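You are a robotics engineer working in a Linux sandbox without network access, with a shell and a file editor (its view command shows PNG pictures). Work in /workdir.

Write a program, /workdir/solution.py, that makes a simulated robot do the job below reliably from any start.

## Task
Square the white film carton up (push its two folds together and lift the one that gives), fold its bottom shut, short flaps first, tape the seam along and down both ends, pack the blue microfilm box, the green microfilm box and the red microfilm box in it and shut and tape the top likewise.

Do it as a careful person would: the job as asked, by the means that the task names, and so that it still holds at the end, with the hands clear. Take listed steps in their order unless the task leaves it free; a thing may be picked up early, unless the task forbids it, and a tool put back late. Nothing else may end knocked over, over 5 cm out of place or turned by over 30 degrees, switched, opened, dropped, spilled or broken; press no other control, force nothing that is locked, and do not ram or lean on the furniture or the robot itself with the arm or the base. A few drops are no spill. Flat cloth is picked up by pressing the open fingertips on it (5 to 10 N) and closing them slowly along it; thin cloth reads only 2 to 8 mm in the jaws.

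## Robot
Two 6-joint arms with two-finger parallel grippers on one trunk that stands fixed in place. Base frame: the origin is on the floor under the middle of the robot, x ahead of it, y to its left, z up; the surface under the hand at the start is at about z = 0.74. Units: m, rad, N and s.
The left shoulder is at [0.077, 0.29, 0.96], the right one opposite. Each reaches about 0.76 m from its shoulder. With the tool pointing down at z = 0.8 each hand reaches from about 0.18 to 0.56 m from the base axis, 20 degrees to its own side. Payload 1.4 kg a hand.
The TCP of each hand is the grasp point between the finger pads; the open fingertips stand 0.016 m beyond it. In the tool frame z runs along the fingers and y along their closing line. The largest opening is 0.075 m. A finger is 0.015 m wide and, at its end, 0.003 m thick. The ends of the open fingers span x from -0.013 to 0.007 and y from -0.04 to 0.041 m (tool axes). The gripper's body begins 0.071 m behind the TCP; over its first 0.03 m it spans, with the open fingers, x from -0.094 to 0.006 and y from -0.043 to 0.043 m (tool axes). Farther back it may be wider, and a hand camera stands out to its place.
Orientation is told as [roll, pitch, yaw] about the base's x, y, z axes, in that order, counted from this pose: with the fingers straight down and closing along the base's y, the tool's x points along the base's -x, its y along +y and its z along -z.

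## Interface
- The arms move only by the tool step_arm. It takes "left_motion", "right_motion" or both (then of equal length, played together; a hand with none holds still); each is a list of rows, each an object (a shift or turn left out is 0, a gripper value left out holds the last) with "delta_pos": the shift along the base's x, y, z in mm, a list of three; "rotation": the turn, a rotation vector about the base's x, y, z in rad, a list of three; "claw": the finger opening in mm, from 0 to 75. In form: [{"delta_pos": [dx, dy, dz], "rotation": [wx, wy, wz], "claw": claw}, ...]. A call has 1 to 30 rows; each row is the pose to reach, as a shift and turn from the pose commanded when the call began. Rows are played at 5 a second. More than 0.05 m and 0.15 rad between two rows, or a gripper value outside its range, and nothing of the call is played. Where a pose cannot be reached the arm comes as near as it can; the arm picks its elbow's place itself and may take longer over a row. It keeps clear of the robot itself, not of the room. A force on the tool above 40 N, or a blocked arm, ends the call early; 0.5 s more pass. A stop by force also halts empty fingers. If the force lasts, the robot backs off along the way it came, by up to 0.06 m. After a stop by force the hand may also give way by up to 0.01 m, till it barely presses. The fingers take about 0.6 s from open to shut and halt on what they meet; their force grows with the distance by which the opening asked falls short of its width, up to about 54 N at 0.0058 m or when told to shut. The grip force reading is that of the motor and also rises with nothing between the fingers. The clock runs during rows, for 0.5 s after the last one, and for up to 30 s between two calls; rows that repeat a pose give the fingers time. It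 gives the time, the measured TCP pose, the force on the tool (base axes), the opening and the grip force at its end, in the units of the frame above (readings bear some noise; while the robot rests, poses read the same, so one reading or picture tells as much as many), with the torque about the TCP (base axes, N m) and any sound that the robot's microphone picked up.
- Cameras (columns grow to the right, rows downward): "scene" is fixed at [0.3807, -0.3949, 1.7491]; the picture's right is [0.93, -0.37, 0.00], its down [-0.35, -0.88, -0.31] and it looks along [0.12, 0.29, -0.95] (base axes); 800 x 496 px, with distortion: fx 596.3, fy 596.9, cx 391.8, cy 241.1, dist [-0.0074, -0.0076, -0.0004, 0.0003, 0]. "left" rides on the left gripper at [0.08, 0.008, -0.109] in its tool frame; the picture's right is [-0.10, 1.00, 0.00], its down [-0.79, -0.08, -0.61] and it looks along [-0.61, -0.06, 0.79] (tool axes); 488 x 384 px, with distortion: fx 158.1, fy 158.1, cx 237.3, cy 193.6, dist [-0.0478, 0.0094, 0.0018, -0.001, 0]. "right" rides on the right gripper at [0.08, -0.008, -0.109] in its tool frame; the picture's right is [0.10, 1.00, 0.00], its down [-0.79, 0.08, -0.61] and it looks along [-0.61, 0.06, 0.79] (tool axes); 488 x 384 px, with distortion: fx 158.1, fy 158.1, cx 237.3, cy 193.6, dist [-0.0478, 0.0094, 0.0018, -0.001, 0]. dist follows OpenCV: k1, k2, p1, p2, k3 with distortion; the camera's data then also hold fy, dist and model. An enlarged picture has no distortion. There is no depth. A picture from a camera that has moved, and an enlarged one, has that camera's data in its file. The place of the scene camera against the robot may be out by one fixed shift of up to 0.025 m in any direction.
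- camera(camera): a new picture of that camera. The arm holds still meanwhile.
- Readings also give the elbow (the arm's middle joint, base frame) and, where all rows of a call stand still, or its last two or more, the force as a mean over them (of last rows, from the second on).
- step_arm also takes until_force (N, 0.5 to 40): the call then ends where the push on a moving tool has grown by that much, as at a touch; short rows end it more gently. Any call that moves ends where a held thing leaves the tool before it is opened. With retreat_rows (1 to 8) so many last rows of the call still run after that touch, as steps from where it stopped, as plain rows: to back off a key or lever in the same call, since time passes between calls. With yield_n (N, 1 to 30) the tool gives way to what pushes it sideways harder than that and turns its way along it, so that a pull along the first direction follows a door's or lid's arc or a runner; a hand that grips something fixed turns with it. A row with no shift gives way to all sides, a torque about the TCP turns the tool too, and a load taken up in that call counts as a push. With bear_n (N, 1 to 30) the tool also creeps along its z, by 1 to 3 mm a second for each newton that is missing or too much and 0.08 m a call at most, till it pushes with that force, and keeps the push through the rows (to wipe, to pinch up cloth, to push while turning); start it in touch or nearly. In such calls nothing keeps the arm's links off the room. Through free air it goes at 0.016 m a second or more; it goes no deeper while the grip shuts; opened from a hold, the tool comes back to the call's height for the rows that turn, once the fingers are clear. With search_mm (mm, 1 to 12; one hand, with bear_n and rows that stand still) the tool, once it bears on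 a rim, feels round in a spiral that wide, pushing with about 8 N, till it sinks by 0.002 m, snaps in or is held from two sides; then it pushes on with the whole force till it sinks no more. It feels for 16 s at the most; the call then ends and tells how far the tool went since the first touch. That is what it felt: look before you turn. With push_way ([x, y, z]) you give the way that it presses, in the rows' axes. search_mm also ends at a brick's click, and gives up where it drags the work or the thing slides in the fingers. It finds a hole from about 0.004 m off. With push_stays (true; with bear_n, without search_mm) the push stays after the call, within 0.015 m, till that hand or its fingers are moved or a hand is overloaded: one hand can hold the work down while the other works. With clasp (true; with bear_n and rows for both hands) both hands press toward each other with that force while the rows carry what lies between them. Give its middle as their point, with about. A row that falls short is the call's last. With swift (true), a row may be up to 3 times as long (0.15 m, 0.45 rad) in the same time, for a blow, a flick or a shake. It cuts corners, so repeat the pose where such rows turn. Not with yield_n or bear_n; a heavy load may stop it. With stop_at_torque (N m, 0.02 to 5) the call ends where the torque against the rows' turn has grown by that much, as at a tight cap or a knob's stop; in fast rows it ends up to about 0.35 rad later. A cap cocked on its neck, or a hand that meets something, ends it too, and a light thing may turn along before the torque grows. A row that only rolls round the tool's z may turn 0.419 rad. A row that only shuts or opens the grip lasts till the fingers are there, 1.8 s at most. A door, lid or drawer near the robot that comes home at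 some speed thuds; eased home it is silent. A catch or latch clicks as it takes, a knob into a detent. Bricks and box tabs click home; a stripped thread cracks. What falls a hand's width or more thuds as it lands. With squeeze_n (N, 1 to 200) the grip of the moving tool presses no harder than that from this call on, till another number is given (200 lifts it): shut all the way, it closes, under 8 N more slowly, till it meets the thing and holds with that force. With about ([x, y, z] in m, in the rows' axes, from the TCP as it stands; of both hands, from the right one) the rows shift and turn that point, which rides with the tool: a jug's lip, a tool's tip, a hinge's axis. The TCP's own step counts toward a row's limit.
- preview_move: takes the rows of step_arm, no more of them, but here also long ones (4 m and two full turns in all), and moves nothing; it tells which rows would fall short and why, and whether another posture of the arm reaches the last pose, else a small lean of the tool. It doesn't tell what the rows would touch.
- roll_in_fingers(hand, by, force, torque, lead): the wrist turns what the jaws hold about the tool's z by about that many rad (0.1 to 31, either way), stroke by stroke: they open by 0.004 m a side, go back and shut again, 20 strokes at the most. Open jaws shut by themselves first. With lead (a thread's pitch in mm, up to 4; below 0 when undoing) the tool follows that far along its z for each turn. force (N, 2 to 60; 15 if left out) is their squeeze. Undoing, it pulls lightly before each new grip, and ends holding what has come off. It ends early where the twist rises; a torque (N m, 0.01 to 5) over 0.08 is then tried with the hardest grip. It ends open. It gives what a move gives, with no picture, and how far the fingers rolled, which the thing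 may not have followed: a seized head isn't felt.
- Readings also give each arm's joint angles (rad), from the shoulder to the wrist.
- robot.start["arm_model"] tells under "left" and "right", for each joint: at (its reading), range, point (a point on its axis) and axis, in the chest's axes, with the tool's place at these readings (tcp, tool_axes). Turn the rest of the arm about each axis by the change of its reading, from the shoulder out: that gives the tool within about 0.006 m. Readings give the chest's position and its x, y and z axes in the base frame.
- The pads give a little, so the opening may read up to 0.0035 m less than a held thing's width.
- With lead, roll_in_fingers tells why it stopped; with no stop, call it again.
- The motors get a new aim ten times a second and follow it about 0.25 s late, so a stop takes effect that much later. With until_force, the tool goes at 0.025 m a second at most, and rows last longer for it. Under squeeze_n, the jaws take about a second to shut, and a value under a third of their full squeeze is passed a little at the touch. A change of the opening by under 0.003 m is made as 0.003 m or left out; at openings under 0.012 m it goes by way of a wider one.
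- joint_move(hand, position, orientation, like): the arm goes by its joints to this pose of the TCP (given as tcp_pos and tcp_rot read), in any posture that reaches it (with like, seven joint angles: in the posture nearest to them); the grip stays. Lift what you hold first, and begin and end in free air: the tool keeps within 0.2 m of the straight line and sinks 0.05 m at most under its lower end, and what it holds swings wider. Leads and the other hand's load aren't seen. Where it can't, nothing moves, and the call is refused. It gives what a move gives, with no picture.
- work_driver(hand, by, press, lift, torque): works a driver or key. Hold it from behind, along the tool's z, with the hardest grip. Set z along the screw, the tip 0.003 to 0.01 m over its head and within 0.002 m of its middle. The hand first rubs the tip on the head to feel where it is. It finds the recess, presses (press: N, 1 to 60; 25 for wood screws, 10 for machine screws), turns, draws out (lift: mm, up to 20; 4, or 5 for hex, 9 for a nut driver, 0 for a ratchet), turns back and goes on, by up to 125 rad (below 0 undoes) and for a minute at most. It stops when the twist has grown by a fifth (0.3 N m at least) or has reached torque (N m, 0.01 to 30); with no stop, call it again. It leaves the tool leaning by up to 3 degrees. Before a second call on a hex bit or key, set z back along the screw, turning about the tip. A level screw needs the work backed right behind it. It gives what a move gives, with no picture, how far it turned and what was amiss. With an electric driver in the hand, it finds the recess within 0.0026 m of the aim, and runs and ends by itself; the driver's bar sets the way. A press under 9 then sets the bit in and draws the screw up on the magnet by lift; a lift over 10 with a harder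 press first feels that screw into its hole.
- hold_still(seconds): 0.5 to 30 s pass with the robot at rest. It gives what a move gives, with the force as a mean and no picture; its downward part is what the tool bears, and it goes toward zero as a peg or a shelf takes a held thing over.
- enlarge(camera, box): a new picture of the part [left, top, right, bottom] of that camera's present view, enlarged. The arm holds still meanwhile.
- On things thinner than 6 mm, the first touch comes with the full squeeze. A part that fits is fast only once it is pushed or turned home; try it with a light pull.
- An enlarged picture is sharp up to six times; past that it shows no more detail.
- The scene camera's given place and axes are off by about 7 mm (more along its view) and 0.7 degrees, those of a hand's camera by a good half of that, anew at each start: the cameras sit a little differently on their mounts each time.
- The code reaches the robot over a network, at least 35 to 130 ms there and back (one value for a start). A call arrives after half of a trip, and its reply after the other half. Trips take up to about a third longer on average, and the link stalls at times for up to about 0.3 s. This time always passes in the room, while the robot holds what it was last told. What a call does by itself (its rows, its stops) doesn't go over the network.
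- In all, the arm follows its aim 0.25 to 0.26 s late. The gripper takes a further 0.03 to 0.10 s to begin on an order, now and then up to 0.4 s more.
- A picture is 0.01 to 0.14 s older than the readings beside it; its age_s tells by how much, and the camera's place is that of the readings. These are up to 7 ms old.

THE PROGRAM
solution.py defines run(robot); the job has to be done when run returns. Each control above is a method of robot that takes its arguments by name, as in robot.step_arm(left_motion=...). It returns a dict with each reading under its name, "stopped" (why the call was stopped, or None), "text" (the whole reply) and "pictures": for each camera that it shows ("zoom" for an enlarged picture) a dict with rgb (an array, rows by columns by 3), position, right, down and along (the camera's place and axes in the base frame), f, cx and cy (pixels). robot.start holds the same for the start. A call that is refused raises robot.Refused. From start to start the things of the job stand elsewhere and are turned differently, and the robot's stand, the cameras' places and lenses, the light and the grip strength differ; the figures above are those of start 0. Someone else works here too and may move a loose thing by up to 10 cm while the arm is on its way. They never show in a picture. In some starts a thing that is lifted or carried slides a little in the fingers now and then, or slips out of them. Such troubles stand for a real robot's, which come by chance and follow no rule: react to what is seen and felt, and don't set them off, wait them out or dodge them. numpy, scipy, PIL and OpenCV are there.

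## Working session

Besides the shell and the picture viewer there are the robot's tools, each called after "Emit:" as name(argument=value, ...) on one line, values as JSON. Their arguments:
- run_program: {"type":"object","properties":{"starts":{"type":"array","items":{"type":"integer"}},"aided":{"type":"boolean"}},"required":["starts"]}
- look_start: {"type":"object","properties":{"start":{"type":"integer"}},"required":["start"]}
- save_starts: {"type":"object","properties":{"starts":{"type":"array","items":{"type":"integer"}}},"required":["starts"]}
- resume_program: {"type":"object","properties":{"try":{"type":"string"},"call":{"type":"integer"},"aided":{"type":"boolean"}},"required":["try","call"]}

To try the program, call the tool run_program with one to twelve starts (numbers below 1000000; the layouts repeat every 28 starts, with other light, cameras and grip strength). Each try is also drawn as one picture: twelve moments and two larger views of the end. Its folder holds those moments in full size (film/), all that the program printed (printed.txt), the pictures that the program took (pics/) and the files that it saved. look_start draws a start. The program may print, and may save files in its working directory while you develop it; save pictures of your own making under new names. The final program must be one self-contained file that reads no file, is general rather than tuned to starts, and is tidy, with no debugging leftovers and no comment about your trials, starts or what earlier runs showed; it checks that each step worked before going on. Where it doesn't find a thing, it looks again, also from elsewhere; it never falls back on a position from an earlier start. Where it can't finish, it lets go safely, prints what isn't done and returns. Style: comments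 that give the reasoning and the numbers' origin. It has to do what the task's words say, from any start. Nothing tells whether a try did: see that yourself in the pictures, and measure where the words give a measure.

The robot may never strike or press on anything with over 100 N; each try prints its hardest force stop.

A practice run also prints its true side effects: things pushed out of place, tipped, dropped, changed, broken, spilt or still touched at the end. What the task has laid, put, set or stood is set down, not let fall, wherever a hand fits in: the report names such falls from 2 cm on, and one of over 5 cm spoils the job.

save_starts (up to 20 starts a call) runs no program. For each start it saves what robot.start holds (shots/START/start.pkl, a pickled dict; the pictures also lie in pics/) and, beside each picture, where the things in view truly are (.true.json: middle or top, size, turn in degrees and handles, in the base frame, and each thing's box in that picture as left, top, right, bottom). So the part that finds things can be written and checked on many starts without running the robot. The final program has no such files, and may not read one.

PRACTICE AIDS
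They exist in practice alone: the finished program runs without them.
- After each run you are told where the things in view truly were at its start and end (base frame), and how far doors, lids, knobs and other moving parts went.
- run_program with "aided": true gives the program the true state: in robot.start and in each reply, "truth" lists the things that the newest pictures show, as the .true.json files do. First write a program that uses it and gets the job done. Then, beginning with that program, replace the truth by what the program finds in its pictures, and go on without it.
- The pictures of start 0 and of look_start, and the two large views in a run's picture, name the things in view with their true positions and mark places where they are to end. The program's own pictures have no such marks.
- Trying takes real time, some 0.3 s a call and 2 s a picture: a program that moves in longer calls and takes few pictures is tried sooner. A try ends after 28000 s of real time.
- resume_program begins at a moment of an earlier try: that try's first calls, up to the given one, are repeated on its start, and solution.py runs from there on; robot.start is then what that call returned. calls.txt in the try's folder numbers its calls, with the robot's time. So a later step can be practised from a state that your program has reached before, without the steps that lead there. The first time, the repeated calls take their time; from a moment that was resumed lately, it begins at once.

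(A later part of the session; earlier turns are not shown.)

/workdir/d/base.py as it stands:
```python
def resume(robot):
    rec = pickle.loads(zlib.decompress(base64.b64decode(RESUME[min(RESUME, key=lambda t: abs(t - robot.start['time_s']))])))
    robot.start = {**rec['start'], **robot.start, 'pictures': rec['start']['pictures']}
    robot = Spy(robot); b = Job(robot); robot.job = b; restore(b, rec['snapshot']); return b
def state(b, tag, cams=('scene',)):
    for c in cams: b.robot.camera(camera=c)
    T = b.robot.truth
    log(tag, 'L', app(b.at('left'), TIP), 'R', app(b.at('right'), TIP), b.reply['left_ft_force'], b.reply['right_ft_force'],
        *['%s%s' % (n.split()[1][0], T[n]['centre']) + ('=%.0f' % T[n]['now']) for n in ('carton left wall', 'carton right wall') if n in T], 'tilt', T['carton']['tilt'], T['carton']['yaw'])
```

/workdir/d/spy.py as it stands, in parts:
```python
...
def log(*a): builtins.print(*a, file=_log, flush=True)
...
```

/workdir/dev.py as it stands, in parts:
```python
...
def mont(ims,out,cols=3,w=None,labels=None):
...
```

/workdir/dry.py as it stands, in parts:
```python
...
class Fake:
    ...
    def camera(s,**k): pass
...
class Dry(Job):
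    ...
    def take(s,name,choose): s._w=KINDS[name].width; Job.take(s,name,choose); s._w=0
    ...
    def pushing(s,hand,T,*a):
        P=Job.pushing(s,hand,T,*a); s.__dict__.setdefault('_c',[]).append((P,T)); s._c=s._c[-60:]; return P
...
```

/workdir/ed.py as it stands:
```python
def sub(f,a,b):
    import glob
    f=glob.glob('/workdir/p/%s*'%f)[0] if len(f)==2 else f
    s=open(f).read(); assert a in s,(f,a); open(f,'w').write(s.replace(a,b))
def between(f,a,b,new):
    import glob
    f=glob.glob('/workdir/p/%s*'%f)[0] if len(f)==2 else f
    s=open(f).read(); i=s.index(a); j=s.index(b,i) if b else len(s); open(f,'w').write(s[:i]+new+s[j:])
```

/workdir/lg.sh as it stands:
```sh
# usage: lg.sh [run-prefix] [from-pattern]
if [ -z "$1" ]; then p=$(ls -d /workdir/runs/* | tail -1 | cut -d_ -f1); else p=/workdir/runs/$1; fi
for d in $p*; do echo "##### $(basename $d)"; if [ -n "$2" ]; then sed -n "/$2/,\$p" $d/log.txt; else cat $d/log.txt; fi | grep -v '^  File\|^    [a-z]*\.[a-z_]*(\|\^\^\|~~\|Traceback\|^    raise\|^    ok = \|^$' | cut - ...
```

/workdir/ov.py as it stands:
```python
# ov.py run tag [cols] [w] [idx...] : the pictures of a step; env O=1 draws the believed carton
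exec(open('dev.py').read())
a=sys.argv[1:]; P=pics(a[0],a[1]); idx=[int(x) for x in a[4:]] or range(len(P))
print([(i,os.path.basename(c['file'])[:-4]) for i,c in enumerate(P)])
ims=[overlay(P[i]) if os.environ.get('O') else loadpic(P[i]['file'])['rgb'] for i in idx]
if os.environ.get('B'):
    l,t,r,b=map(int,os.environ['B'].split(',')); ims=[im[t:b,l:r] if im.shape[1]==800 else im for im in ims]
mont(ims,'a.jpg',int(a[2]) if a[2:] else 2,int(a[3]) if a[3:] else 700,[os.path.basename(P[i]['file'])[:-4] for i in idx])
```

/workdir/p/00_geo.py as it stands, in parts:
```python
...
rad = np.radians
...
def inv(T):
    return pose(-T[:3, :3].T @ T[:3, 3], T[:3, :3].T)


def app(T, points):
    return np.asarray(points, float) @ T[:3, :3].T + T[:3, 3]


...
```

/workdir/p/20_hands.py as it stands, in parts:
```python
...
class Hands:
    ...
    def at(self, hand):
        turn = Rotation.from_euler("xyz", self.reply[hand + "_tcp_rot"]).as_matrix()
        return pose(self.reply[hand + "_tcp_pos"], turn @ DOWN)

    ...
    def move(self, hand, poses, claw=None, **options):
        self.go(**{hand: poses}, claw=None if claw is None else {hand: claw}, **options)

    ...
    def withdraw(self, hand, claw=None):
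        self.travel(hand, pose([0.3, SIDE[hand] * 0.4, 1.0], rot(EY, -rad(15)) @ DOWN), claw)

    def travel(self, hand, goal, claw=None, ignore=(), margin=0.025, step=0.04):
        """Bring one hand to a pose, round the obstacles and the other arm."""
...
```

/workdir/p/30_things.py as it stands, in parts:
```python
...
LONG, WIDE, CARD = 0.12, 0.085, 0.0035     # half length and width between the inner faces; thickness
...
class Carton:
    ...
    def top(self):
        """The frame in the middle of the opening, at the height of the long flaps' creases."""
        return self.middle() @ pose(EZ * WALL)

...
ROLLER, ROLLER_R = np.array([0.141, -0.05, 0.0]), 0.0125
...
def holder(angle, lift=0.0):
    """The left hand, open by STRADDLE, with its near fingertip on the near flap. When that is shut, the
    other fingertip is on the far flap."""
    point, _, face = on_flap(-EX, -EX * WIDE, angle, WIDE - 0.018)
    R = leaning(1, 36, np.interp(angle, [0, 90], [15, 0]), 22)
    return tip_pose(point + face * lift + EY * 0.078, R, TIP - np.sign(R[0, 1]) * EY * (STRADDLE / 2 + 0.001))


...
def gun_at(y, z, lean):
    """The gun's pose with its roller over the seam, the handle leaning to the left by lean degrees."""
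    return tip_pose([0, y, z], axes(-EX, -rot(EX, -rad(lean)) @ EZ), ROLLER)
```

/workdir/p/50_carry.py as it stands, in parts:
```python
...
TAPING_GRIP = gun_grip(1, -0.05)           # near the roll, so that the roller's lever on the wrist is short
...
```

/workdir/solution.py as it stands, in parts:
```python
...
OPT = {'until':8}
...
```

View /workdir/v/a.jpg

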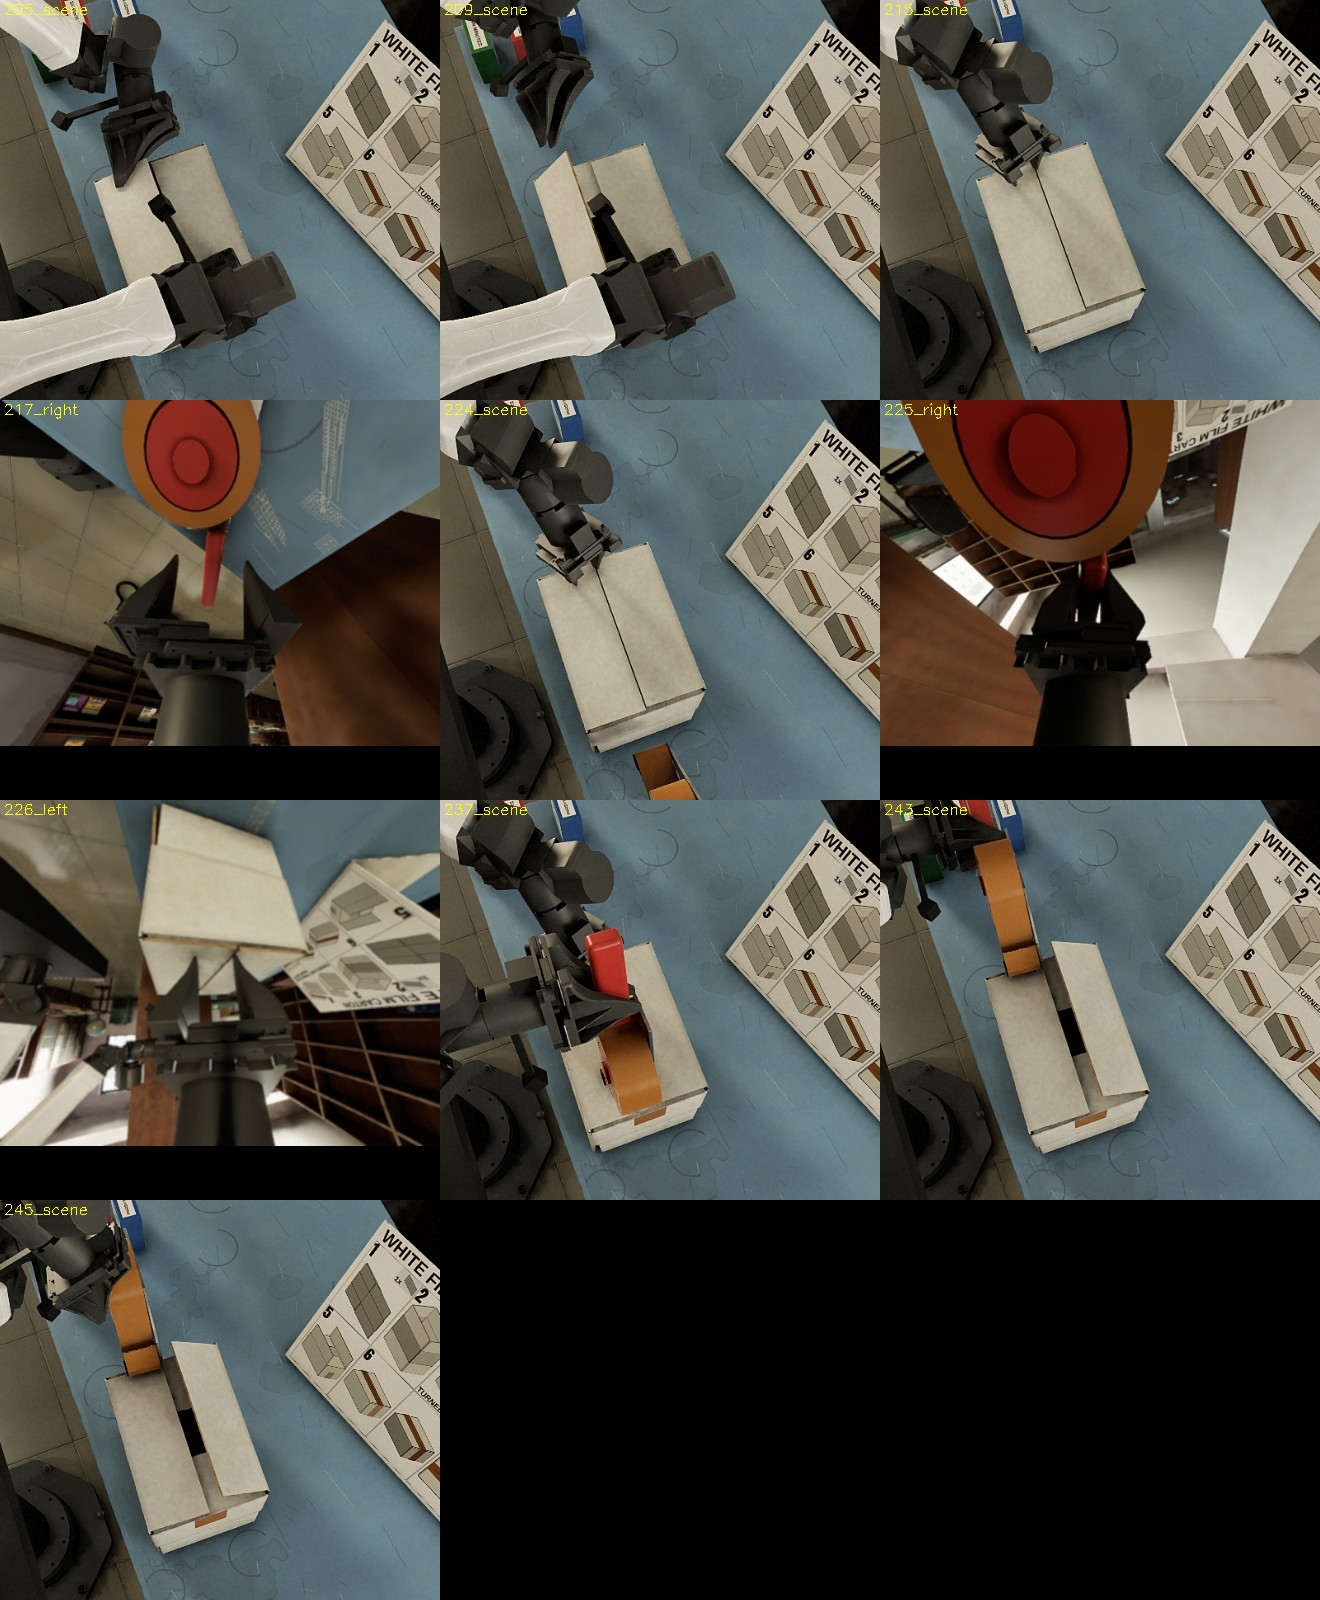

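```bash
cd /workdir && ls -t src | head -20; for f in $(ls -t src/*.py | head -12); do if grep -q -i "roller" $f; then echo "#### $f"; cat $f | cut -c1-220; fi; done | head -150; sh lg.sh 043 | tail -40; sh lg.sh 044 | tail -30
```

```text
ro.py
res.py
cl.py
dv.py
tp.py
gun.py
t.py
bot.py
s.py
hit.py
s6.py
quiet.py
cam.py
kin.py
#### src/tp.py
def taper(b,h,G,W):
    Gi=inv(G)
    def aim(y,z,phi,f=(0,0),x=0):
        return loaded(b.arm[h],W@gun_at(np.array([x,y,z]),EY,phi)@G,[(app(Gi,[0.02,0,0]),-4.3*EZ),(app(Gi,ROLLER),W[:3,:3]@np.array([0,f[0],f[1]]))])
    def st(tag,cams=('scene',)):
        snd=[l for l in b.reply['text'].split('\n') if 'heard' in l]
        b.look(); T=b.truth; p=app(inv(W)@b.at(h)@Gi,ROLLER)
        print(tag,'roller',(p*1e3).round(),'F',b.reply[h+'_ft_force'],'C',T['carton']['centre'],T['carton']['yaw'],[(n.split()[1][:2]+n.split()[2][0],t['now']) for n,t in T.items() if 'flap' in n and 1.5<abs(t['now']) an
    def go(*a,step=0.005,rest=1,**k): return b.line(**{h:aim(*a,**k)},step=step,turn=0.05,rest=rest)
    return aim,st,go
#### src/gun.py
ROLLER=np.array([0.141,-0.05,0.0])
def gun_grasp(flip,xg,al=90,deep=0.008):
    al=rad(al); z=EX*np.cos(al)-EZ*np.sin(al); x=flip*(EX*np.sin(al)+EZ*np.cos(al))
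    return pose(np.array([xg,-0.017,0])+z*deep,axes(z,x))
def gun_at(p,t,phi):
    """gun pose with roller centre at p, travel t, lean phi (deg)"""
    phi=rad(phi); return tip_pose(p,axes(np.cross(EZ,t),-EZ*np.cos(phi)-t*np.sin(phi)),ROLLER)
GUN=np.array([(x,-0.017,0,0.016) for x in np.linspace(-0.14,-0.03,6)]+[(0.034+0.03*np.cos(a),0.0075+0.03*np.sin(a),0,0.029) for a in np.arange(8)*np.pi/4]+[(x,y,z,0.0125) for x,y in ((0.141,-0.05),(0.137,-0.03),(0.11,-0.
def carried(B,G): return np.c_[app(inv(G),B[:,:3]),B[:,3]]
def ft(b,h): print('   F',np.array(b.reply[h+'_ft_force']),np.array(b.reply[h+'_ft_torque']),'w',b.width(h),'rot lag',np.degrees(rotvec(b.at(h)[:3,:3]@b.aim[h][:3,:3].T)).round(1))
CAM=np.array([0.08,0.0,-0.109]); CAMZ=unit([-0.61,0,0.79])
def zoom_at(b,cam,P,half=60):
    r=b.robot.camera(camera=cam); c=Cam(r['pictures'][cam]); u,v=c.px(P); H,W=c.rgb.shape[:2]
    u=np.clip(u,half,W-half); v=np.clip(v,half*0.75,H-half*0.75)
    return b.robot.enlarge(camera=cam,box=[int(u-half),int(v-half*0.75),int(u+half),int(v+half*0.75)])
def jac(arm,q):
    T,P=arm.chain(q); J=[]
    for i in range(6):
        d=q.copy(); d[i]+=1e-5; U=arm.fk(d); J.append(np.r_[U[:3,3]-T[:3,3],rotvec(U[:3,:3]@T[:3,:3].T)]/1e-5)
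    return np.array(J).T
def jl(b,h):
    a=b.arm[h]; q=a.ik(b.at(h),-1); q0=a.ik(b.aim[h],-1)
    tau=jac(a,q).T@np.r_[b.reply[h+'_ft_force'],b.reply[h+'_ft_torque']]
    print('   JL',h,'dq',np.degrees(q-q0).round(2),'tau',tau.round(2),'F',b.reply[h+'_ft_force'])
KJ=np.array([300,350,350,17,13.5,11.5])
def loaded(arm,T,loads):
    """loads: (point in tool frame, force on the tool in base axes)"""
    q=arm.ik(T,-1); w=np.zeros(6)
    for p,f in loads: w+=np.r_[f,np.cross(T[:3,:3]@p,f)]
    return arm.fk(q-jac(arm,q).T@w/KJ)
##### 043_start27
press roller [  -1. -136.  -50.] F [0.6, -4.7, -5.3] C [0.356, -0.145, 0.884] -92.0 [('bab', 87.7), ('bat', 4.1)] []
up roller [  -3. -136.  -28.] F [0.9, -1.7, -5.8] C [0.356, -0.145, 0.884] -92.0 [('bab', 87.7), ('bat', 4.1)] []
up roller [  -1. -132.    3.] F [0.5, -2.1, -4.8] C [0.356, -0.145, 0.884] -92.0 [('bab', 87.7), ('bat', 4.1)] []
up roller [  -6. -120.   16.] F [-0.2, -0.3, -5.8] C [0.356, -0.145, 0.884] -92.0 [('bab', 87.7), ('bat', 4.1)] []
corner roller [  -4. -119.   19.] F [-1.3, -1.6, -6.5] C [0.356, -0.145, 0.884] -92.0 [('bab', 87.7), ('bat', 4.1)] []
on roller [  -0. -110.   14.] F [-0.7, -0.3, 0.9] C [0.356, -0.145, 0.884] -92.0 [('bat', 4.1)] []
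along roller [ -2. -91.  14.] F [0.0, -1.6, -2.5] C [0.356, -0.145, 0.884] -92.0 [('bat', 4.1)] []
along roller [ -3. -72.  15.] F [-1.8, -2.1, -2.9] C [0.356, -0.145, 0.884] -92.0 [('bat', 4.0)] []
along roller [ -2. -51.  14.] F [-1.8, -2.3, -3.0] C [0.356, -0.144, 0.884] -92.0 [('bat', 4.0)] ['heard: rip']
left off roller [ -2. -51.  15.] F [-1.4, -2.0, -1.9] C [0.356, -0.145, 0.884] -92.0 [('bat', 3.7)] []
along roller [ -1. -22.  16.] F [-3.1, -3.1, -2.6] C [0.356, -0.145, 0.884] -92.0 [('bab', 88.8), ('bat', 3.6)] ['heard: rip']
along roller [-1.  9. 16.] F [-1.8, -3.8, -2.1] C [0.356, -0.145, 0.884] -92.0 [('bab', 88.7), ('bat', 3.6)] ['heard: rip']
along roller [-2. 38. 16.] F [-1.2, -2.2, -1.2] C [0.356, -0.145, 0.884] -92.0 [('bab', 88.7), ('bat', 3.5)] ['heard: rip']
along roller [-1. 68. 16.] F [-1.2, -3.3, -2.4] C [0.356, -0.145, 0.884] -92.0 [('bab', 88.7), ('bat', 3.5)] ['heard: rip']
along roller [-0. 98. 17.] F [-1.3, -3.3, -2.6] C [0.356, -0.144, 0.884] -92.0 [('bab', 88.7), ('bat', 3.3)] ['heard: rip']
##### 044_start27
end roller [ -2. 108.  16.] F [-1.7, -4.0, -2.5] C [0.356, -0.144, 0.884] -92.0 [('bab', 88.7), ('bat', 3.0)] ['heard: rip']
end roller [ -1. 119.  18.] F [-2.1, -4.6, -1.8] C [0.356, -0.144, 0.884] -92.0 [('bab', 88.7), ('bat', 3.0)] []
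corner roller [ -0. 132.   7.] F [-4.9, -9.6, -4.5] C [0.354, -0.147, 0.884] -92.0 [('bab', 88.7)] []
corner roller [  1. 136.   1.] F [-2.6, -4.6, -3.1] C [0.354, -0.147, 0.884] -92.0 [('bab', 88.7)] []
down roller [ -0. 136. -19.] F [-2.4, -6.7, -2.8] C [0.354, -0.147, 0.884] -92.0 [('bab', 88.7)] []
down roller [ -1. 136. -47.] F [0.3, -0.5, -3.1] C [0.354, -0.147, 0.884] -92.0 [('bab', 88.7)] []
push roller [ -1. 127. -50.] F [2.3, 5.9, -6.5] C [0.354, -0.151, 0.884] -92.0 [('bab', 88.7)] []
tilt roller [ -1. 135. -51.] F [2.7, 4.8, -6.0] C [0.354, -0.151, 0.884] -92.0 [('bab', 88.7)] []
off roller [ -2. 170. -51.] F [-2.2, -7.2, -3.8] C [0.354, -0.151, 0.884] -92.0 [('bab', 88.7)] []
off roller [ -1. 201.  -2.] F [0.7, 3.8, -5.1] C [0.354, -0.151, 0.884] -92.0 [('bab', 88.7)] []
off roller [  -7. -201.   97.] F [1.1, 0.0, -1.5] C [0.354, -0.151, 0.884] -92.0 [('bab', 88.7)] []
```

```bash
cd /workdir && B=330,200,520,380 python3 ov.py 067 "" 2 700 10 11
```

```text
[(0, '174_scene'), (1, '181_scene'), (2, '184_scene'), (3, '205_scene'), (4, '209_scene'), (5, '215_scene'), (6, '217_right'), (7, '224_scene'), (8, '225_right'), (9, '226_left'), (10, '237_scene'), (11, '243_scene'), (12, '245_scene'), (13, '246_left'), (14, '247_right')]
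```

View /workdir/v/a.jpg

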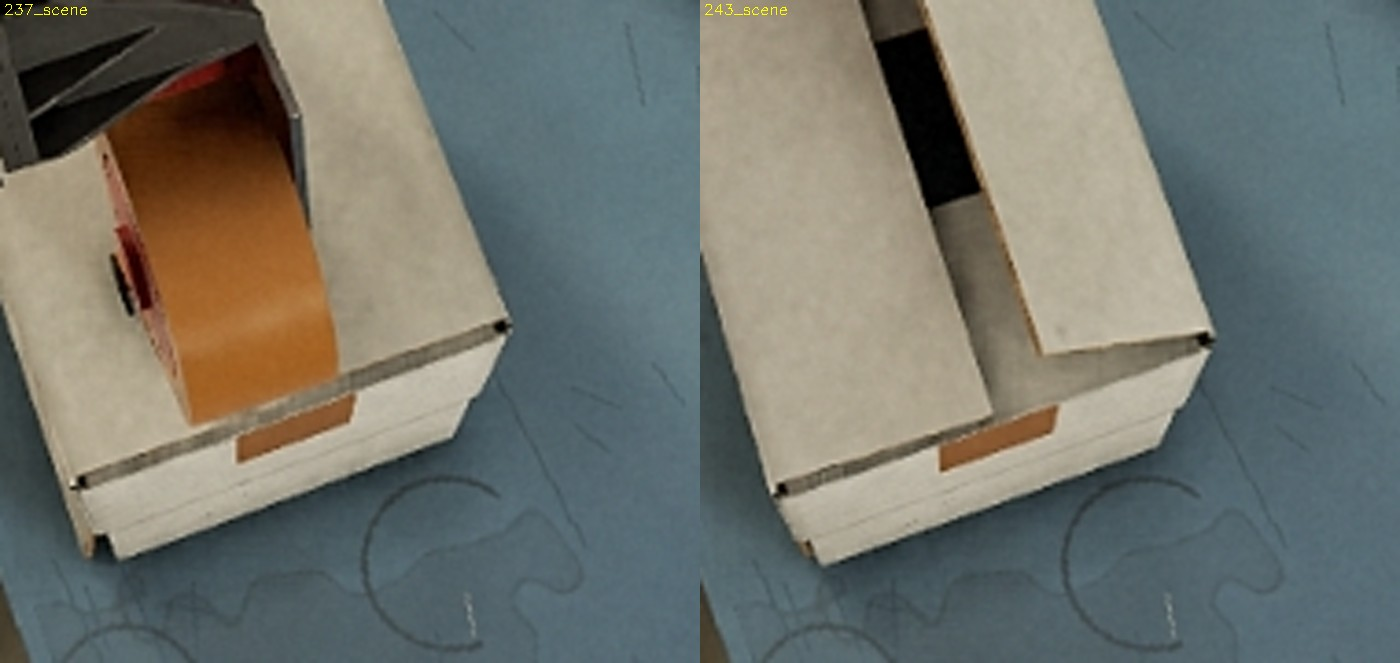

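```bash
cd /workdir && ls runs/043*/pics | tail -22 | tr '\n' ' '; ls runs/043* ; grep -n "taper(" -A28 runs/043*/solution.py 2>/dev/null | tail -45 | cut -c1-200; python3 - <<'E'
exec(open('dev.py').read())
F=sorted(glob.glob('runs/043*/pics/*scene.png'),key=lambda p:int(os.path.basename(p).split('_')[0]))[-12:]
mont([np.array(Image.open(f).convert('RGB'))[100:420,240:600] for f in F],'a.jpg',4,400,[os.path.basename(f) for f in F])
E
```

```text
262_zoom.json 262_zoom.png 264_scene.json 264_scene.png 266_scene.json 266_scene.png 268_scene.json 268_scene.png 270_scene.json 270_scene.png 272_scene.json 272_scene.png 274_scene.json 274_scene.png 275_scene.json 275_scene.png 276_zoom.json 276_zoom.png 277_left.json 277_left.png 278_zoom.json 278_zoom.png aims.txt
calls.txt
film
film.png
log.txt
pics
printed.txt
solution.py
493:def taper(b,h,G,W):
494-    Gi=inv(G)
495-    def aim(y,z,phi,f=(0,0),x=0):
496-        return loaded(b.arm[h],W@gun_at(np.array([x,y,z]),EY,phi)@G,[(app(Gi,[0.02,0,0]),-4.3*EZ),(app(Gi,ROLLER),W[:3,:3]@np.array([0,f[0],f[1]]))])
497-    def st(tag,cams=('scene',)):
498-        snd=[l for l in b.reply['text'].split('\n') if 'heard' in l]
499-        b.look(); T=b.truth; p=app(inv(W)@b.at(h)@Gi,ROLLER)
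500-        print(tag,'roller',(p*1e3).round(),'F',b.reply[h+'_ft_force'],'C',T['carton']['centre'],T['carton']['yaw'],[(n.split()[1][:2]+n.split()[2][0],t['now']) for n,t in T.items() if 'flap' in n 
501-    def go(*a,step=0.005,rest=1,**k): return b.line(**{h:aim(*a,**k)},step=step,turn=0.05,rest=rest)
502-    return aim,st,go
503-def run(robot):
504:    b=Dev(robot); h='right'; G=gun_grasp(1,-0.05); W=work_frame(b); aim,st,go=taper(b,h,G,W)
505-    go(-0.16,-0.05,-25); go(-0.136,-0.05,-25,(-3,0)); st('press')
506-    go(-0.136,-0.025,-25,(-3,0)); st('up')
507-    go(-0.136,0.0,-20,(-3,0)); st('up')
508-    go(-0.134,0.016,-10,(-2,0)); st('up'); go(-0.12,0.019,5); st('corner')
509-    go(-0.11,0.016,15,(0,3)); st('on')
510-    for y in (-0.09,-0.07,-0.05): go(y,0.016,15,(0,3)); st('along'); zoom_at(b,'scene',app(W,[0,-0.06,-0.01]),80)
511-    b.move('left',[b.at('left'),raised(b.at('left'),0.03),moved(b.at('left'),[-0.03,0.25,0.05])],step=0.02); st('left off')
512-    for y in (-0.02,0.01,0.04,0.07,0.1): go(y,0.016,15,(0,3)); st('along')
513-    zoom_at(b,'scene',app(W,[0,-0.02,-0.01]),100); zoom_at(b,'left',app(W,[0,0.06,0.0]),90)
```

View /workdir/v/a.jpg

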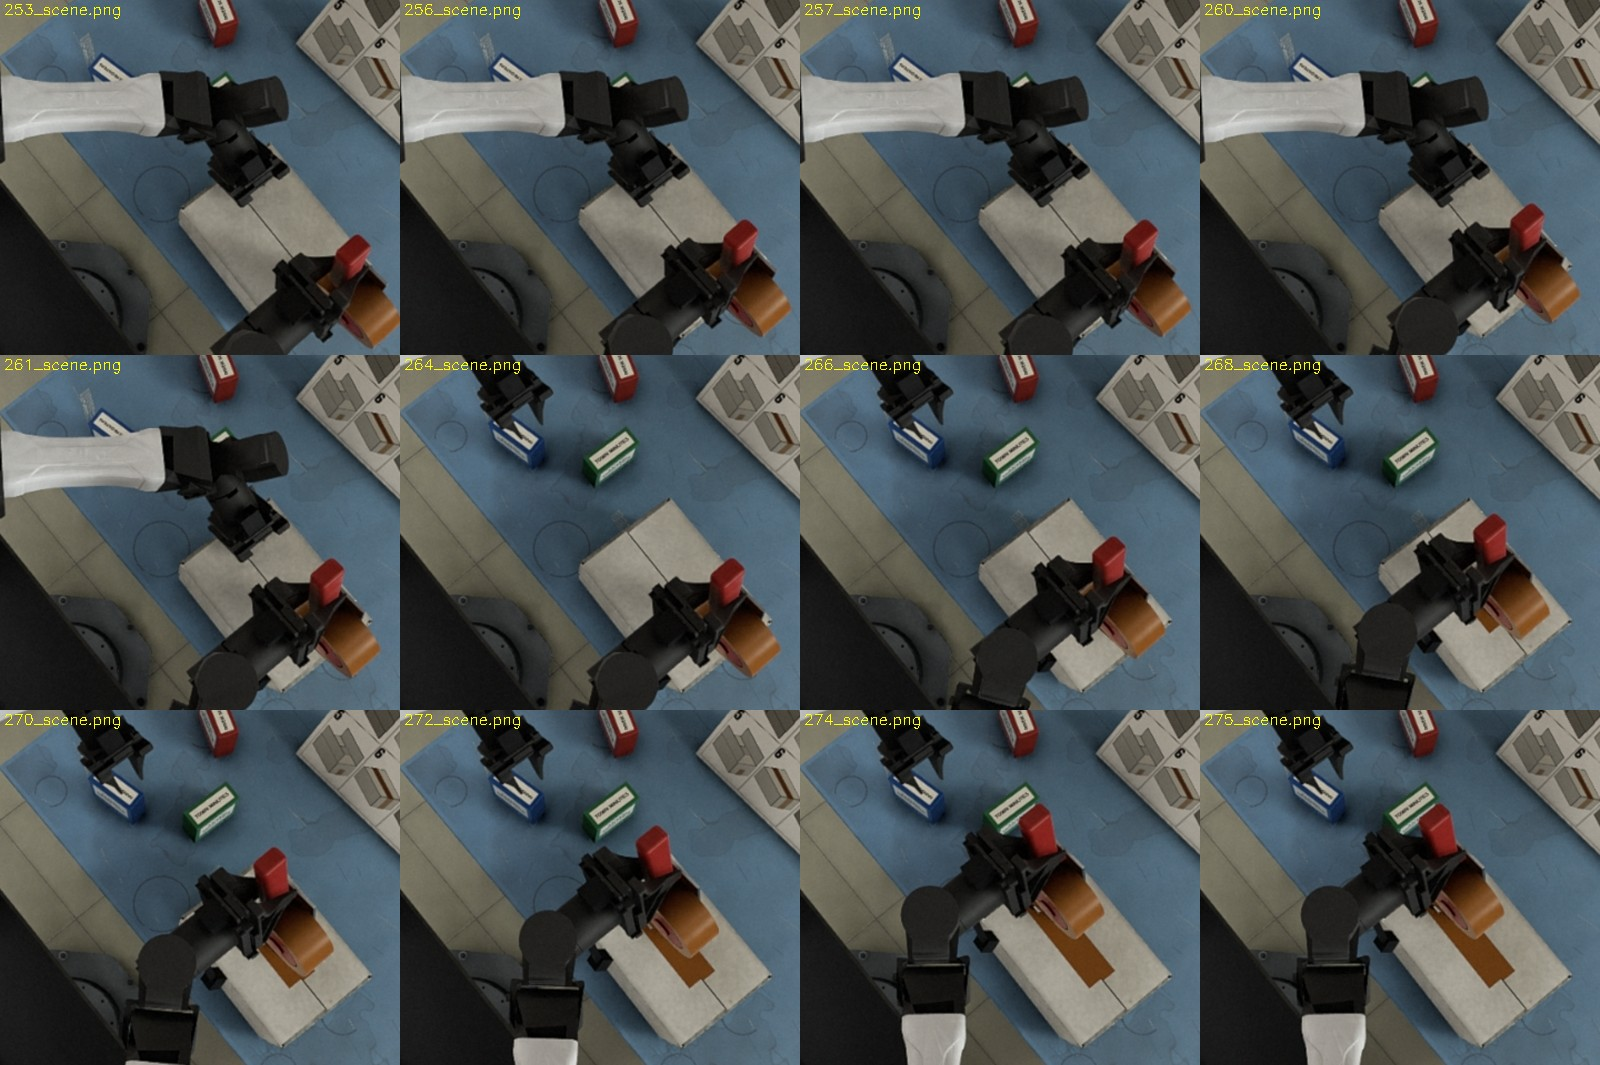

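```bash
cd /workdir && cat > d/tp.py <<'E'
def run(robot):
    b = resume(robot); robot = b.robot
    b.take("gun", lambda T: TAPING_GRIP)
    _, grip, park = b.held["right"]; top = b.carton.top(); roller = app(inv(grip), ROLLER)
    def aim(y, z, lean, along=0.0, down=0.0):
        return b.pushing("right", top @ gun_at(y, z, lean) @ grip, top[:3, :3] @ [0, along, -down], roller)
    def lead(*p, look=True):
        b.move("right", aim(*p), step=0.005, turn=0.05, rest=1)
        s = [l for l in b.reply['text'].split('\n') if 'heard' in l]; F = b.reply['right_ft_force']
        if look: robot.camera(camera='scene')
        T = robot.truth; g = T['red tape gun']
        log(np.array(p), 'roller', (1e3 * app(inv(top) @ b.at('right'), roller)).round(), F, s, 'true-read', (1e3 * (g['centre'] - (b.at('right') @ inv(grip))[:3, 3])).round(), g['tilt'], T['carton']['centre'], T['carton']['yaw'],
            [T[n]['now'] for n in ('carton front bottom flap', 'carton back bottom flap')])
    wall, lid = LONG + CARD + ROLLER_R, CARD + ROLLER_R
    b.travel("right", top @ gun_at(-wall - 0.045, -0.055, -25) @ grip, margin=0.02, step=0.03)
    lead(-wall - 0.01, -0.055, -25)
    for z in (-0.055, -0.045, -0.035, -0.025, -0.015, -0.005): lead(-wall, z, -25, 5.5)
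    F = OPT.get('F', 7)
    for a in (20, 45, 70, 90):
        c, s = math.cos(rad(a)), math.sin(rad(a)); lead(-LONG - lid * c, lid * s, np.interp(a, [0, 90], [-20, 10]), 5.5 * c, F * s)
    for y in np.arange(-0.11, -0.025, 0.01): lead(y, lid, 15, 0, F)
    b.move("left", [top @ holder(90), top @ holder(90, 0.04)], step=0.01); b.withdraw("left", 0.0)
    for y in np.arange(-0.02, 0.081, 0.02): lead(y, lid, 15, 0, F)
    for p in ((0.095, lid, 30), (0.108, lid, 45), (0.112, lid, 80), (0.113, lid, 88)): lead(*p, 0, F)
E
RES="067_start0 8" python3 mk.py d/base.py d/tp.py
```

```text
resume 067_start0 call 176 taping the bottom 417.1 417.1
```

Emit:
resume_program(try="067_start0", call=176, aided=true)

```text
start 0: the program ran to its end; ended at 495 s after 69 calls; force stops 0; side effects: film tape gun is still touched; film carton front bottom is still touched; picture: runs/068_start0/film.png
truly, at the start (base frame, m): blue microfilm box middle [0.567, 0.081, 0.789], turned -43.0 degrees; white film carton inside top [0.431, -0.14, 0.828], turned -84.0 degrees; green microfilm box middle [0.513, 0.218, 0.789], turned -129.0 degrees; red microfilm box middle [0.404, 0.153, 0.789], turned 63.0 degrees; white film carton left bottom flap middle [0.382, -0.11, 0.749], turned to 0.0 degrees (shut 90.0, open 0.0); white film carton front bottom flap middle [0.382, -0.146, 0.742], turned to 0.0 degrees (shut 90.0, open 0.0); white film carton left wall middle [0.479, -0.1, 0.749], turned to 2.0 degrees (shut 90.0, open 0.0); white film carton back bottom flap middle [0.4, -0.314, 0.752], turned to 0.0 degrees (shut 90.0, open 0.0); white film carton back wall middle [0.5, -0.304, 0.752], turned to 178.0 degrees (shut 90.0, open 0.0); white film carton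 left top flap middle [0.576, -0.09, 0.749], turned to 0.0 degrees (shut 90.0, open 0.0); white film carton front top flap middle [0.583, -0.124, 0.742], turned to 0.0 degrees (shut 90.0, open 0.0); white film carton back top flap middle [0.601, -0.293, 0.752], turned to 0.0 degrees (shut 90.0, open 0.0)
truly, at the end (base frame, m): white film carton middle [0.394, 0.211, 0.884], turned -121.0 degrees; blue microfilm box middle [0.515, 0.351, 0.789], turned 86.0 degrees; white film carton inside top [0.468, 0.166, 0.936], turned -121.0 degrees; green microfilm box middle [0.343, 0.347, 0.789], turned -92.0 degrees; red microfilm box middle [0.421, 0.344, 0.789], turned 86.0 degrees; white film carton front bottom flap middle [0.428, 0.19, 0.957], turned to 70.1 degrees (shut 90.0, open 0.0); white film carton back bottom flap middle [0.505, 0.143, 0.948], turned to 81.8 degrees (shut 90.0, open 0.0); red tape gun middle [0.442, 0.095, 1.005], turned -91.0 degrees; white film carton right bottom flap middle [0.427, 0.099, 0.939], turned to 89.2 degrees (shut 90.0, open 0.0); white film carton left bottom flap middle [0.509, 0.233, 0.939], turned to 89.3 degrees (shut 90.0, open 0.0); white film carton back wall middle [0.542, 0.121, 0.884], turned to 90.0 degrees (shut 90.0, open 0.0); white film carton right wall middle [0.405, 0.062, 0.884], turned to 90.0 degrees (shut 90.0, open 0.0); white film carton left wall middle [0.531, 0.27, 0.884], turned to 90.0 degrees (shut 90.0, open 0.0); white film carton right top flap middle [0.404, 0.062, 0.786], turned to -0.0 degrees (shut 90.0, open 0.0); white film carton back top flap middle [0.542, 0.121, 0.783], turned to 0.6 degrees (shut 90.0, open 0.0); white film carton left top flap middle [0.531, 0.27, 0.786], turned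 to 0.0 degrees (shut 90.0, open 0.0)
truly, parts that move: white film carton left bottom flap turns from 90 (shut) to 0 (open) degrees: 0 at the start, 0 to 109.4 on the way, 89.3 at the end; white film carton front bottom flap turns from 90 (shut) to 0 (open) degrees: 0 at the start, -0.9 to 90.3 on the way, 70.1 at the end; white film carton left wall turns from 90 (shut) to 0 (open) degrees: 2 at the start, 2 to 92.1 on the way, 90 at the end; white film carton back bottom flap turns from 90 (shut) to 0 (open) degrees: 0 at the start, 0 to 90.3 on the way, 81.8 at the end; white film carton back wall turns from 90 (shut) to 0 (open) degrees: 178 at the start, 87.9 to 178 on the way, 90 at the end; white film carton left top flap turns from 90 (shut) to 0 (open) degrees: 0 at the start, 0 to 0 on the way, 0 at the end; white film carton front top flap turns from 90 (shut) to 0 (open) degrees: 0 at the start, -3.7 to 2.7 on the way, 2.7 at the end; white film carton back top flap turns from 90 (shut) to 0 (open) degrees: 0 at the start, 0 to 8.7 on the way, 0.6 at the end
```

```bash
cd /workdir && sh lg.sh; B=240,60,600,400 python3 ov.py 068 "" 4 400 8 10 12 15 18 20 21 22 24 26 28 30
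```

```text
##### 068_start0
    take gun [ 0.36  -0.66   0.611] [ 0.355 -0.661  0.618]
    width 0.0217
[ -0.146  -0.055 -25.   ] roller [  -1. -146.  -56.] [1.0, -0.5, -3.5] [] true-read [-1.  1. -5.] 89 [0.351, -0.148, 0.884] -92.0 [90.3, 88.6]
      437.3 heard: rip
[ -0.136  -0.055 -25.      5.5  ] roller [  -1. -136.  -55.] [-1.9, -3.1, -4.0] ['heard: rip'] true-read [-1. -2. -6.] 89 [0.351, -0.148, 0.884] -92.0 [90.3, 88.6]
[ -0.136  -0.045 -25.      5.5  ] roller [  -1. -136.  -48.] [1.3, -4.0, -6.6] [] true-read [-2. -2. -6.] 89 [0.351, -0.148, 0.884] -92.0 [90.3, 88.6]
[ -0.136  -0.035 -25.      5.5  ] roller [  -1. -136.  -37.] [0.2, -4.6, -6.0] [] true-read [-1. -3. -7.] 89 [0.351, -0.148, 0.884] -92.0 [90.3, 88.6]
      441.5 heard: rip
[ -0.136  -0.025 -25.      5.5  ] roller [  -1. -136.  -27.] [-0.3, -5.5, -6.5] ['heard: rip'] true-read [-2. -3. -7.] 89 [0.351, -0.148, 0.884] -92.0 [90.3, 88.6]
[ -0.136  -0.015 -25.      5.5  ] roller [  -2. -135.  -18.] [-0.6, -5.3, -6.2] [] true-read [-2. -2. -6.] 89 [0.351, -0.148, 0.884] -92.0 [90.3, 88.6]
      444.3 heard: rip
[ -0.136  -0.005 -25.      5.5  ] roller [  -3. -136.   -8.] [1.2, -3.8, -6.8] ['heard: rip'] true-read [-2. -2. -6.] 89 [0.351, -0.148, 0.884] -92.0 [90.3, 88.6]
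[ -0.135   0.005 -13.333   5.168   2.394] roller [  -8. -135.   -2.] [0.4, -3.2, -6.8] [] true-read [-3. -2. -7.] 87 [0.351, -0.148, 0.884] -92.0 [90.3, 88.6]
[-0.131  0.011 -5.     3.889  4.95 ] roller [ -17. -134.   -8.] [0.6, -4.0, -6.3] [] true-read [-4. -3. -6.] 84 [0.351, -0.148, 0.884] -92.0 [90.3, 88.6]
[-0.125  0.015  3.333  1.881  6.578] roller [ -26. -134.  -11.] [-1.0, -3.5, -6.0] [] true-read [-5. -2. -6.] 82 [0.351, -0.148, 0.884] -92.0 [90.3, 88.6]
[-0.12   0.016 10.     0.     7.   ] roller [ -29. -133.  -12.] [-1.9, -2.0, -6.0] [] true-read [-5. -2. -5.] 82 [0.351, -0.148, 0.884] -92.0 [90.3, 88.6]
[-0.11   0.016 15.     0.     7.   ] roller [ -29. -132.  -10.] [1.4, -4.6, -3.8] [] true-read [-6. -2. -5.] 82 [0.351, -0.148, 0.884] -92.0 [90.3, 88.5]
[-0.1    0.016 15.     0.     7.   ] roller [ -30. -131.   -9.] [-0.7, -4.9, -5.5] [] true-read [-6. -3. -4.] 81 [0.351, -0.148, 0.884] -92.0 [90.3, 88.5]
[-0.09   0.016 15.     0.     7.   ] roller [ -32. -131.   -8.] [-1.1, -6.1, -5.2] [] true-read [-5. -3. -4.] 81 [0.351, -0.148, 0.884] -92.0 [90.3, 88.5]
[-0.08   0.016 15.     0.     7.   ] roller [ -34. -130.   -7.] [-1.6, -7.9, -6.9] [] true-read [-5. -4. -4.] 82 [0.351, -0.148, 0.884] -92.0 [90.3, 88.5]
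[-0.07   0.016 15.     0.     7.   ] roller [ -35. -129.   -6.] [0.1, -7.8, -3.7] [] true-read [-5. -4. -4.] 82 [0.351, -0.148, 0.884] -92.0 [90.3, 88.5]
[-0.06   0.016 15.     0.     7.   ] roller [ -38. -127.   -6.] [-2.5, -10.0, -4.9] [] true-read [-5. -5. -3.] 83 [0.351, -0.148, 0.884] -92.0 [90.3, 88.5]
[-0.05   0.016 15.     0.     7.   ] roller [ -40. -124.   -6.] [0.9, -8.3, -4.2] [] true-read [-5. -5. -3.] 83 [0.351, -0.148, 0.884] -92.0 [90.3, 88.4]
[-0.04   0.016 15.     0.     7.   ] roller [ -43. -121.   -3.] [-1.8, -10.9, -5.2] [] true-read [-4. -5. -3.] 84 [0.351, -0.146, 0.886] -92.0 [90.3, 88.1]
[-0.03   0.016 15.     0.     7.   ] roller [ -43. -117.   -2.] [-2.1, -11.2, -3.6] [] true-read [-4. -6. -3.] 85 [0.352, -0.145, 0.887] -92.0 [90.3, 87.8]
      470.4 heard: snap
[-0.02   0.016 15.     0.     7.   ] roller [-16. -28.  -4.] [0.3, -0.5, -1.9] [] true-read [-1. -1. -6.] 89 [0.399, 0.049, 0.884] -113.0 [52.6, 52.6]
[ 0.     0.016 15.     0.     7.   ] roller [-16.  -8.  -2.] [-0.6, -0.8, -4.0] [] true-read [-1. -1. -6.] 89 [0.399, 0.049, 0.884] -113.0 [52.6, 52.6]
[ 0.02   0.016 15.     0.     7.   ] roller [-14.  12.  -2.] [-2.0, -2.5, -6.0] [] true-read [-1. -1. -5.] 90 [0.399, 0.049, 0.884] -113.0 [52.6, 52.6]
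[ 0.04   0.016 15.     0.     7.   ] roller [-14.  32.  -0.] [-0.2, -1.3, -3.5] [] true-read [-2. -1. -6.] 90 [0.399, 0.049, 0.884] -113.0 [52.6, 52.6]
[ 0.06   0.016 15.     0.     7.   ] roller [-13.  50.  -1.] [-1.9, -3.6, -4.7] [] true-read [-2. -1. -6.] 90 [0.401, 0.062, 0.884] -113.0 [52.5, 52.5]
[ 0.08   0.016 15.     0.     7.   ] roller [-12.  71.   2.] [-1.7, -3.1, -5.5] [] true-read [-1. -2. -5.] 91 [0.404, 0.082, 0.884] -114.0 [52.4, 52.4]
[ 0.095  0.016 30.     0.     7.   ] roller [-4. 99.  4.] [-2.5, -4.0, -5.7] [] true-read [-1. -1. -6.] 92 [0.411, 0.122, 0.884] -114.0 [52.3, 52.4]
[ 0.108  0.016 45.     0.     7.   ] roller [ -1. 121.   1.] [-0.3, -0.8, -2.9] [] true-read [-2. -1. -6.] 93 [0.415, 0.163, 0.884] -117.0 [52.3, 52.5]
[ 0.112  0.016 80.     0.     7.   ] roller [ -1. 122. -11.] [-3.0, -6.8, 0.8] [] true-read [-1. -2. -6.] 93 [0.398, 0.205, 0.884] -121.0 [55.3, 78.6]
[ 0.113  0.016 88.     0.     7.   ] roller [ -1. 119.  -6.] [0.7, -2.9, 5.3] [] true-read [-1. -2. -5.] 93 [0.394, 0.211, 0.884] -121.0 [70.1, 81.8]
[(0, '219_right'), (1, '227_scene'), (2, '229_scene'), (3, '231_scene'), (4, '233_scene'), (5, '235_scene'), (6, '237_scene'), (7, '239_scene'), (8, '241_scene'), (9, '243_scene'), (10, '245_scene'), (11, '247_scene'), (12, '249_scene'), (13, '251_scene'), (14, '253_scene'), (15, '255_scene'), (16, '257_scene'), (17, '259_scene'), (18, '261_scene'), (19, '263_scene'), (20, '265_scene'), (21, '269_scene'), (22, '271_scene'), (23, '273_scene'), (24, '275_scene'), (25, '277_scene'), (26, '279_scene'), (27, '281_scene'), (28, '283_scene'), (29, '285_scene'), (30, '287_scene')]
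```

View /workdir/v/a.jpg

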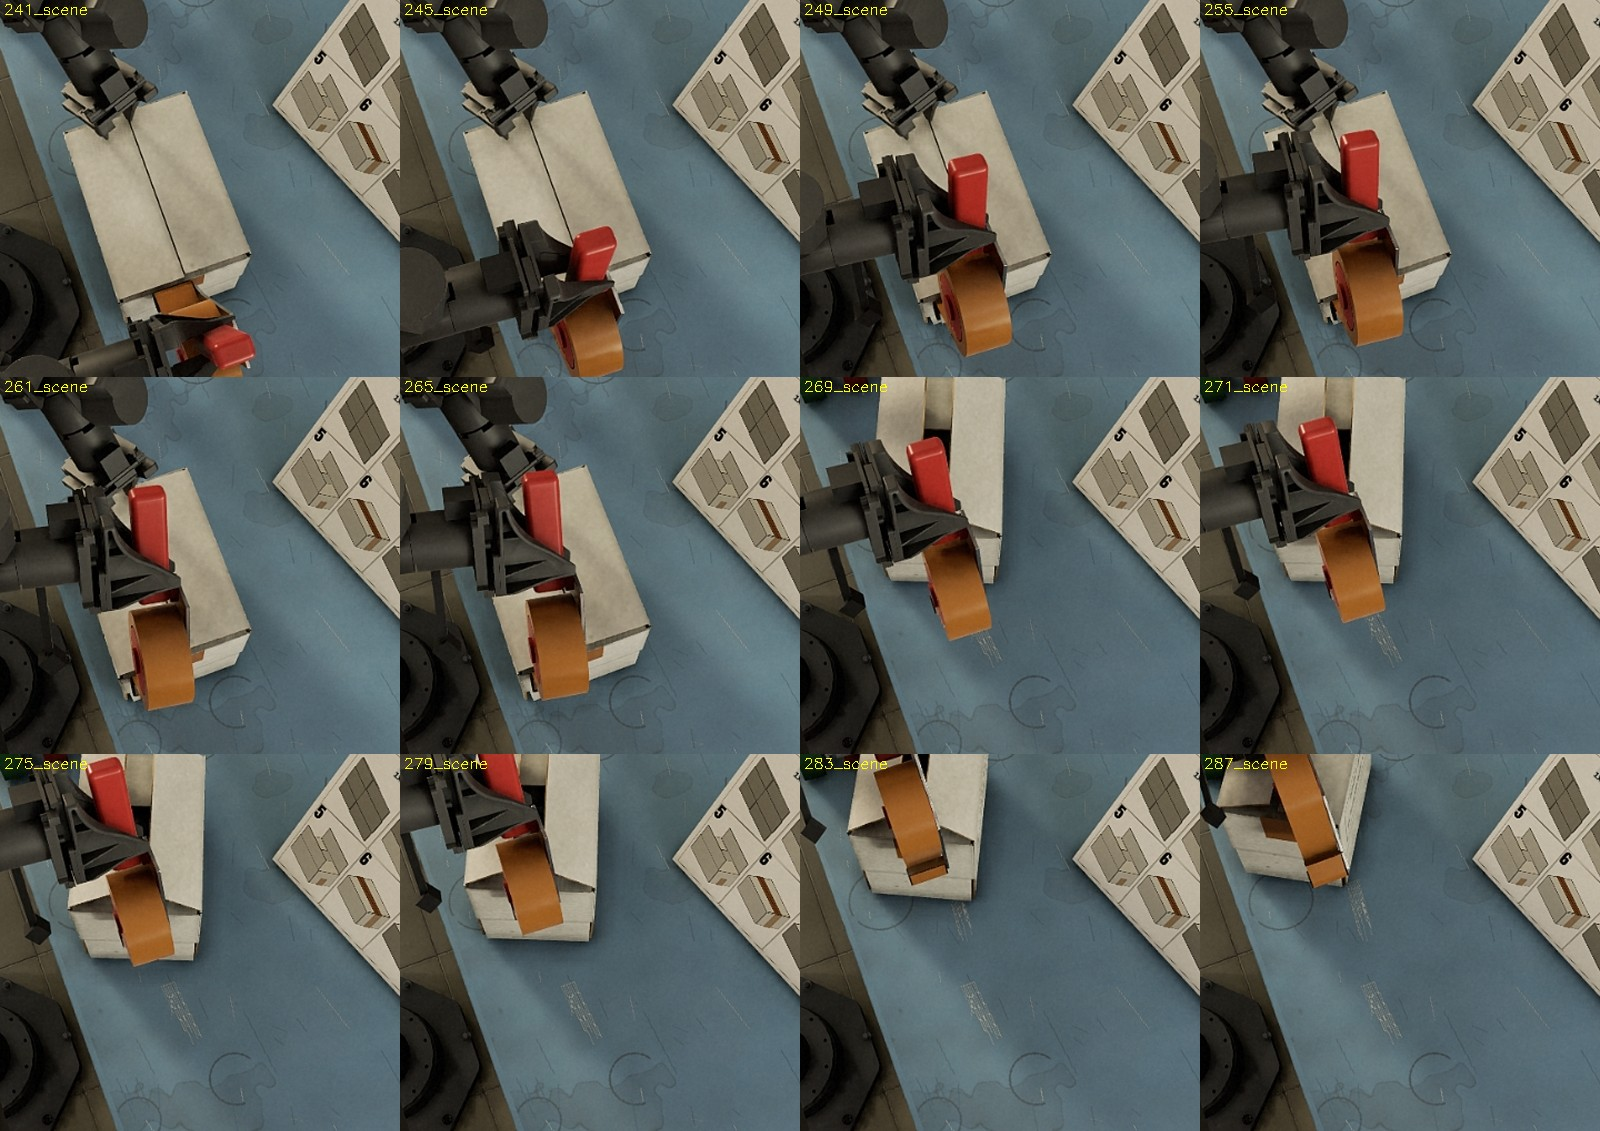

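```bash
cd /workdir && python3 - <<'E'
from ed import *
between('d/tp.py','    for a in (20, 45','    b.move("left"','''    lead(-wall, 0.008, -20, 3); lead(-wall + 0.003, lid + 0.008, -10, 1); lead(-0.116, lid + 0.012, 10)
    lead(-0.114, lid + 0.004, 15); lead(-0.114, lid, 15, 0, 3); lead(-0.114, lid, 15, 0, 5); lead(-0.114, lid, 15, 0, F)
    for y in np.arange(-0.11, -0.025, 0.01): lead(y, lid, 15, 0, F)
''')
E
RES="067_start0 8" OPT="{'F':8}" python3 mk.py d/base.py d/tp.py
```

```text
resume 067_start0 call 176 taping the bottom 417.1 417.1
```

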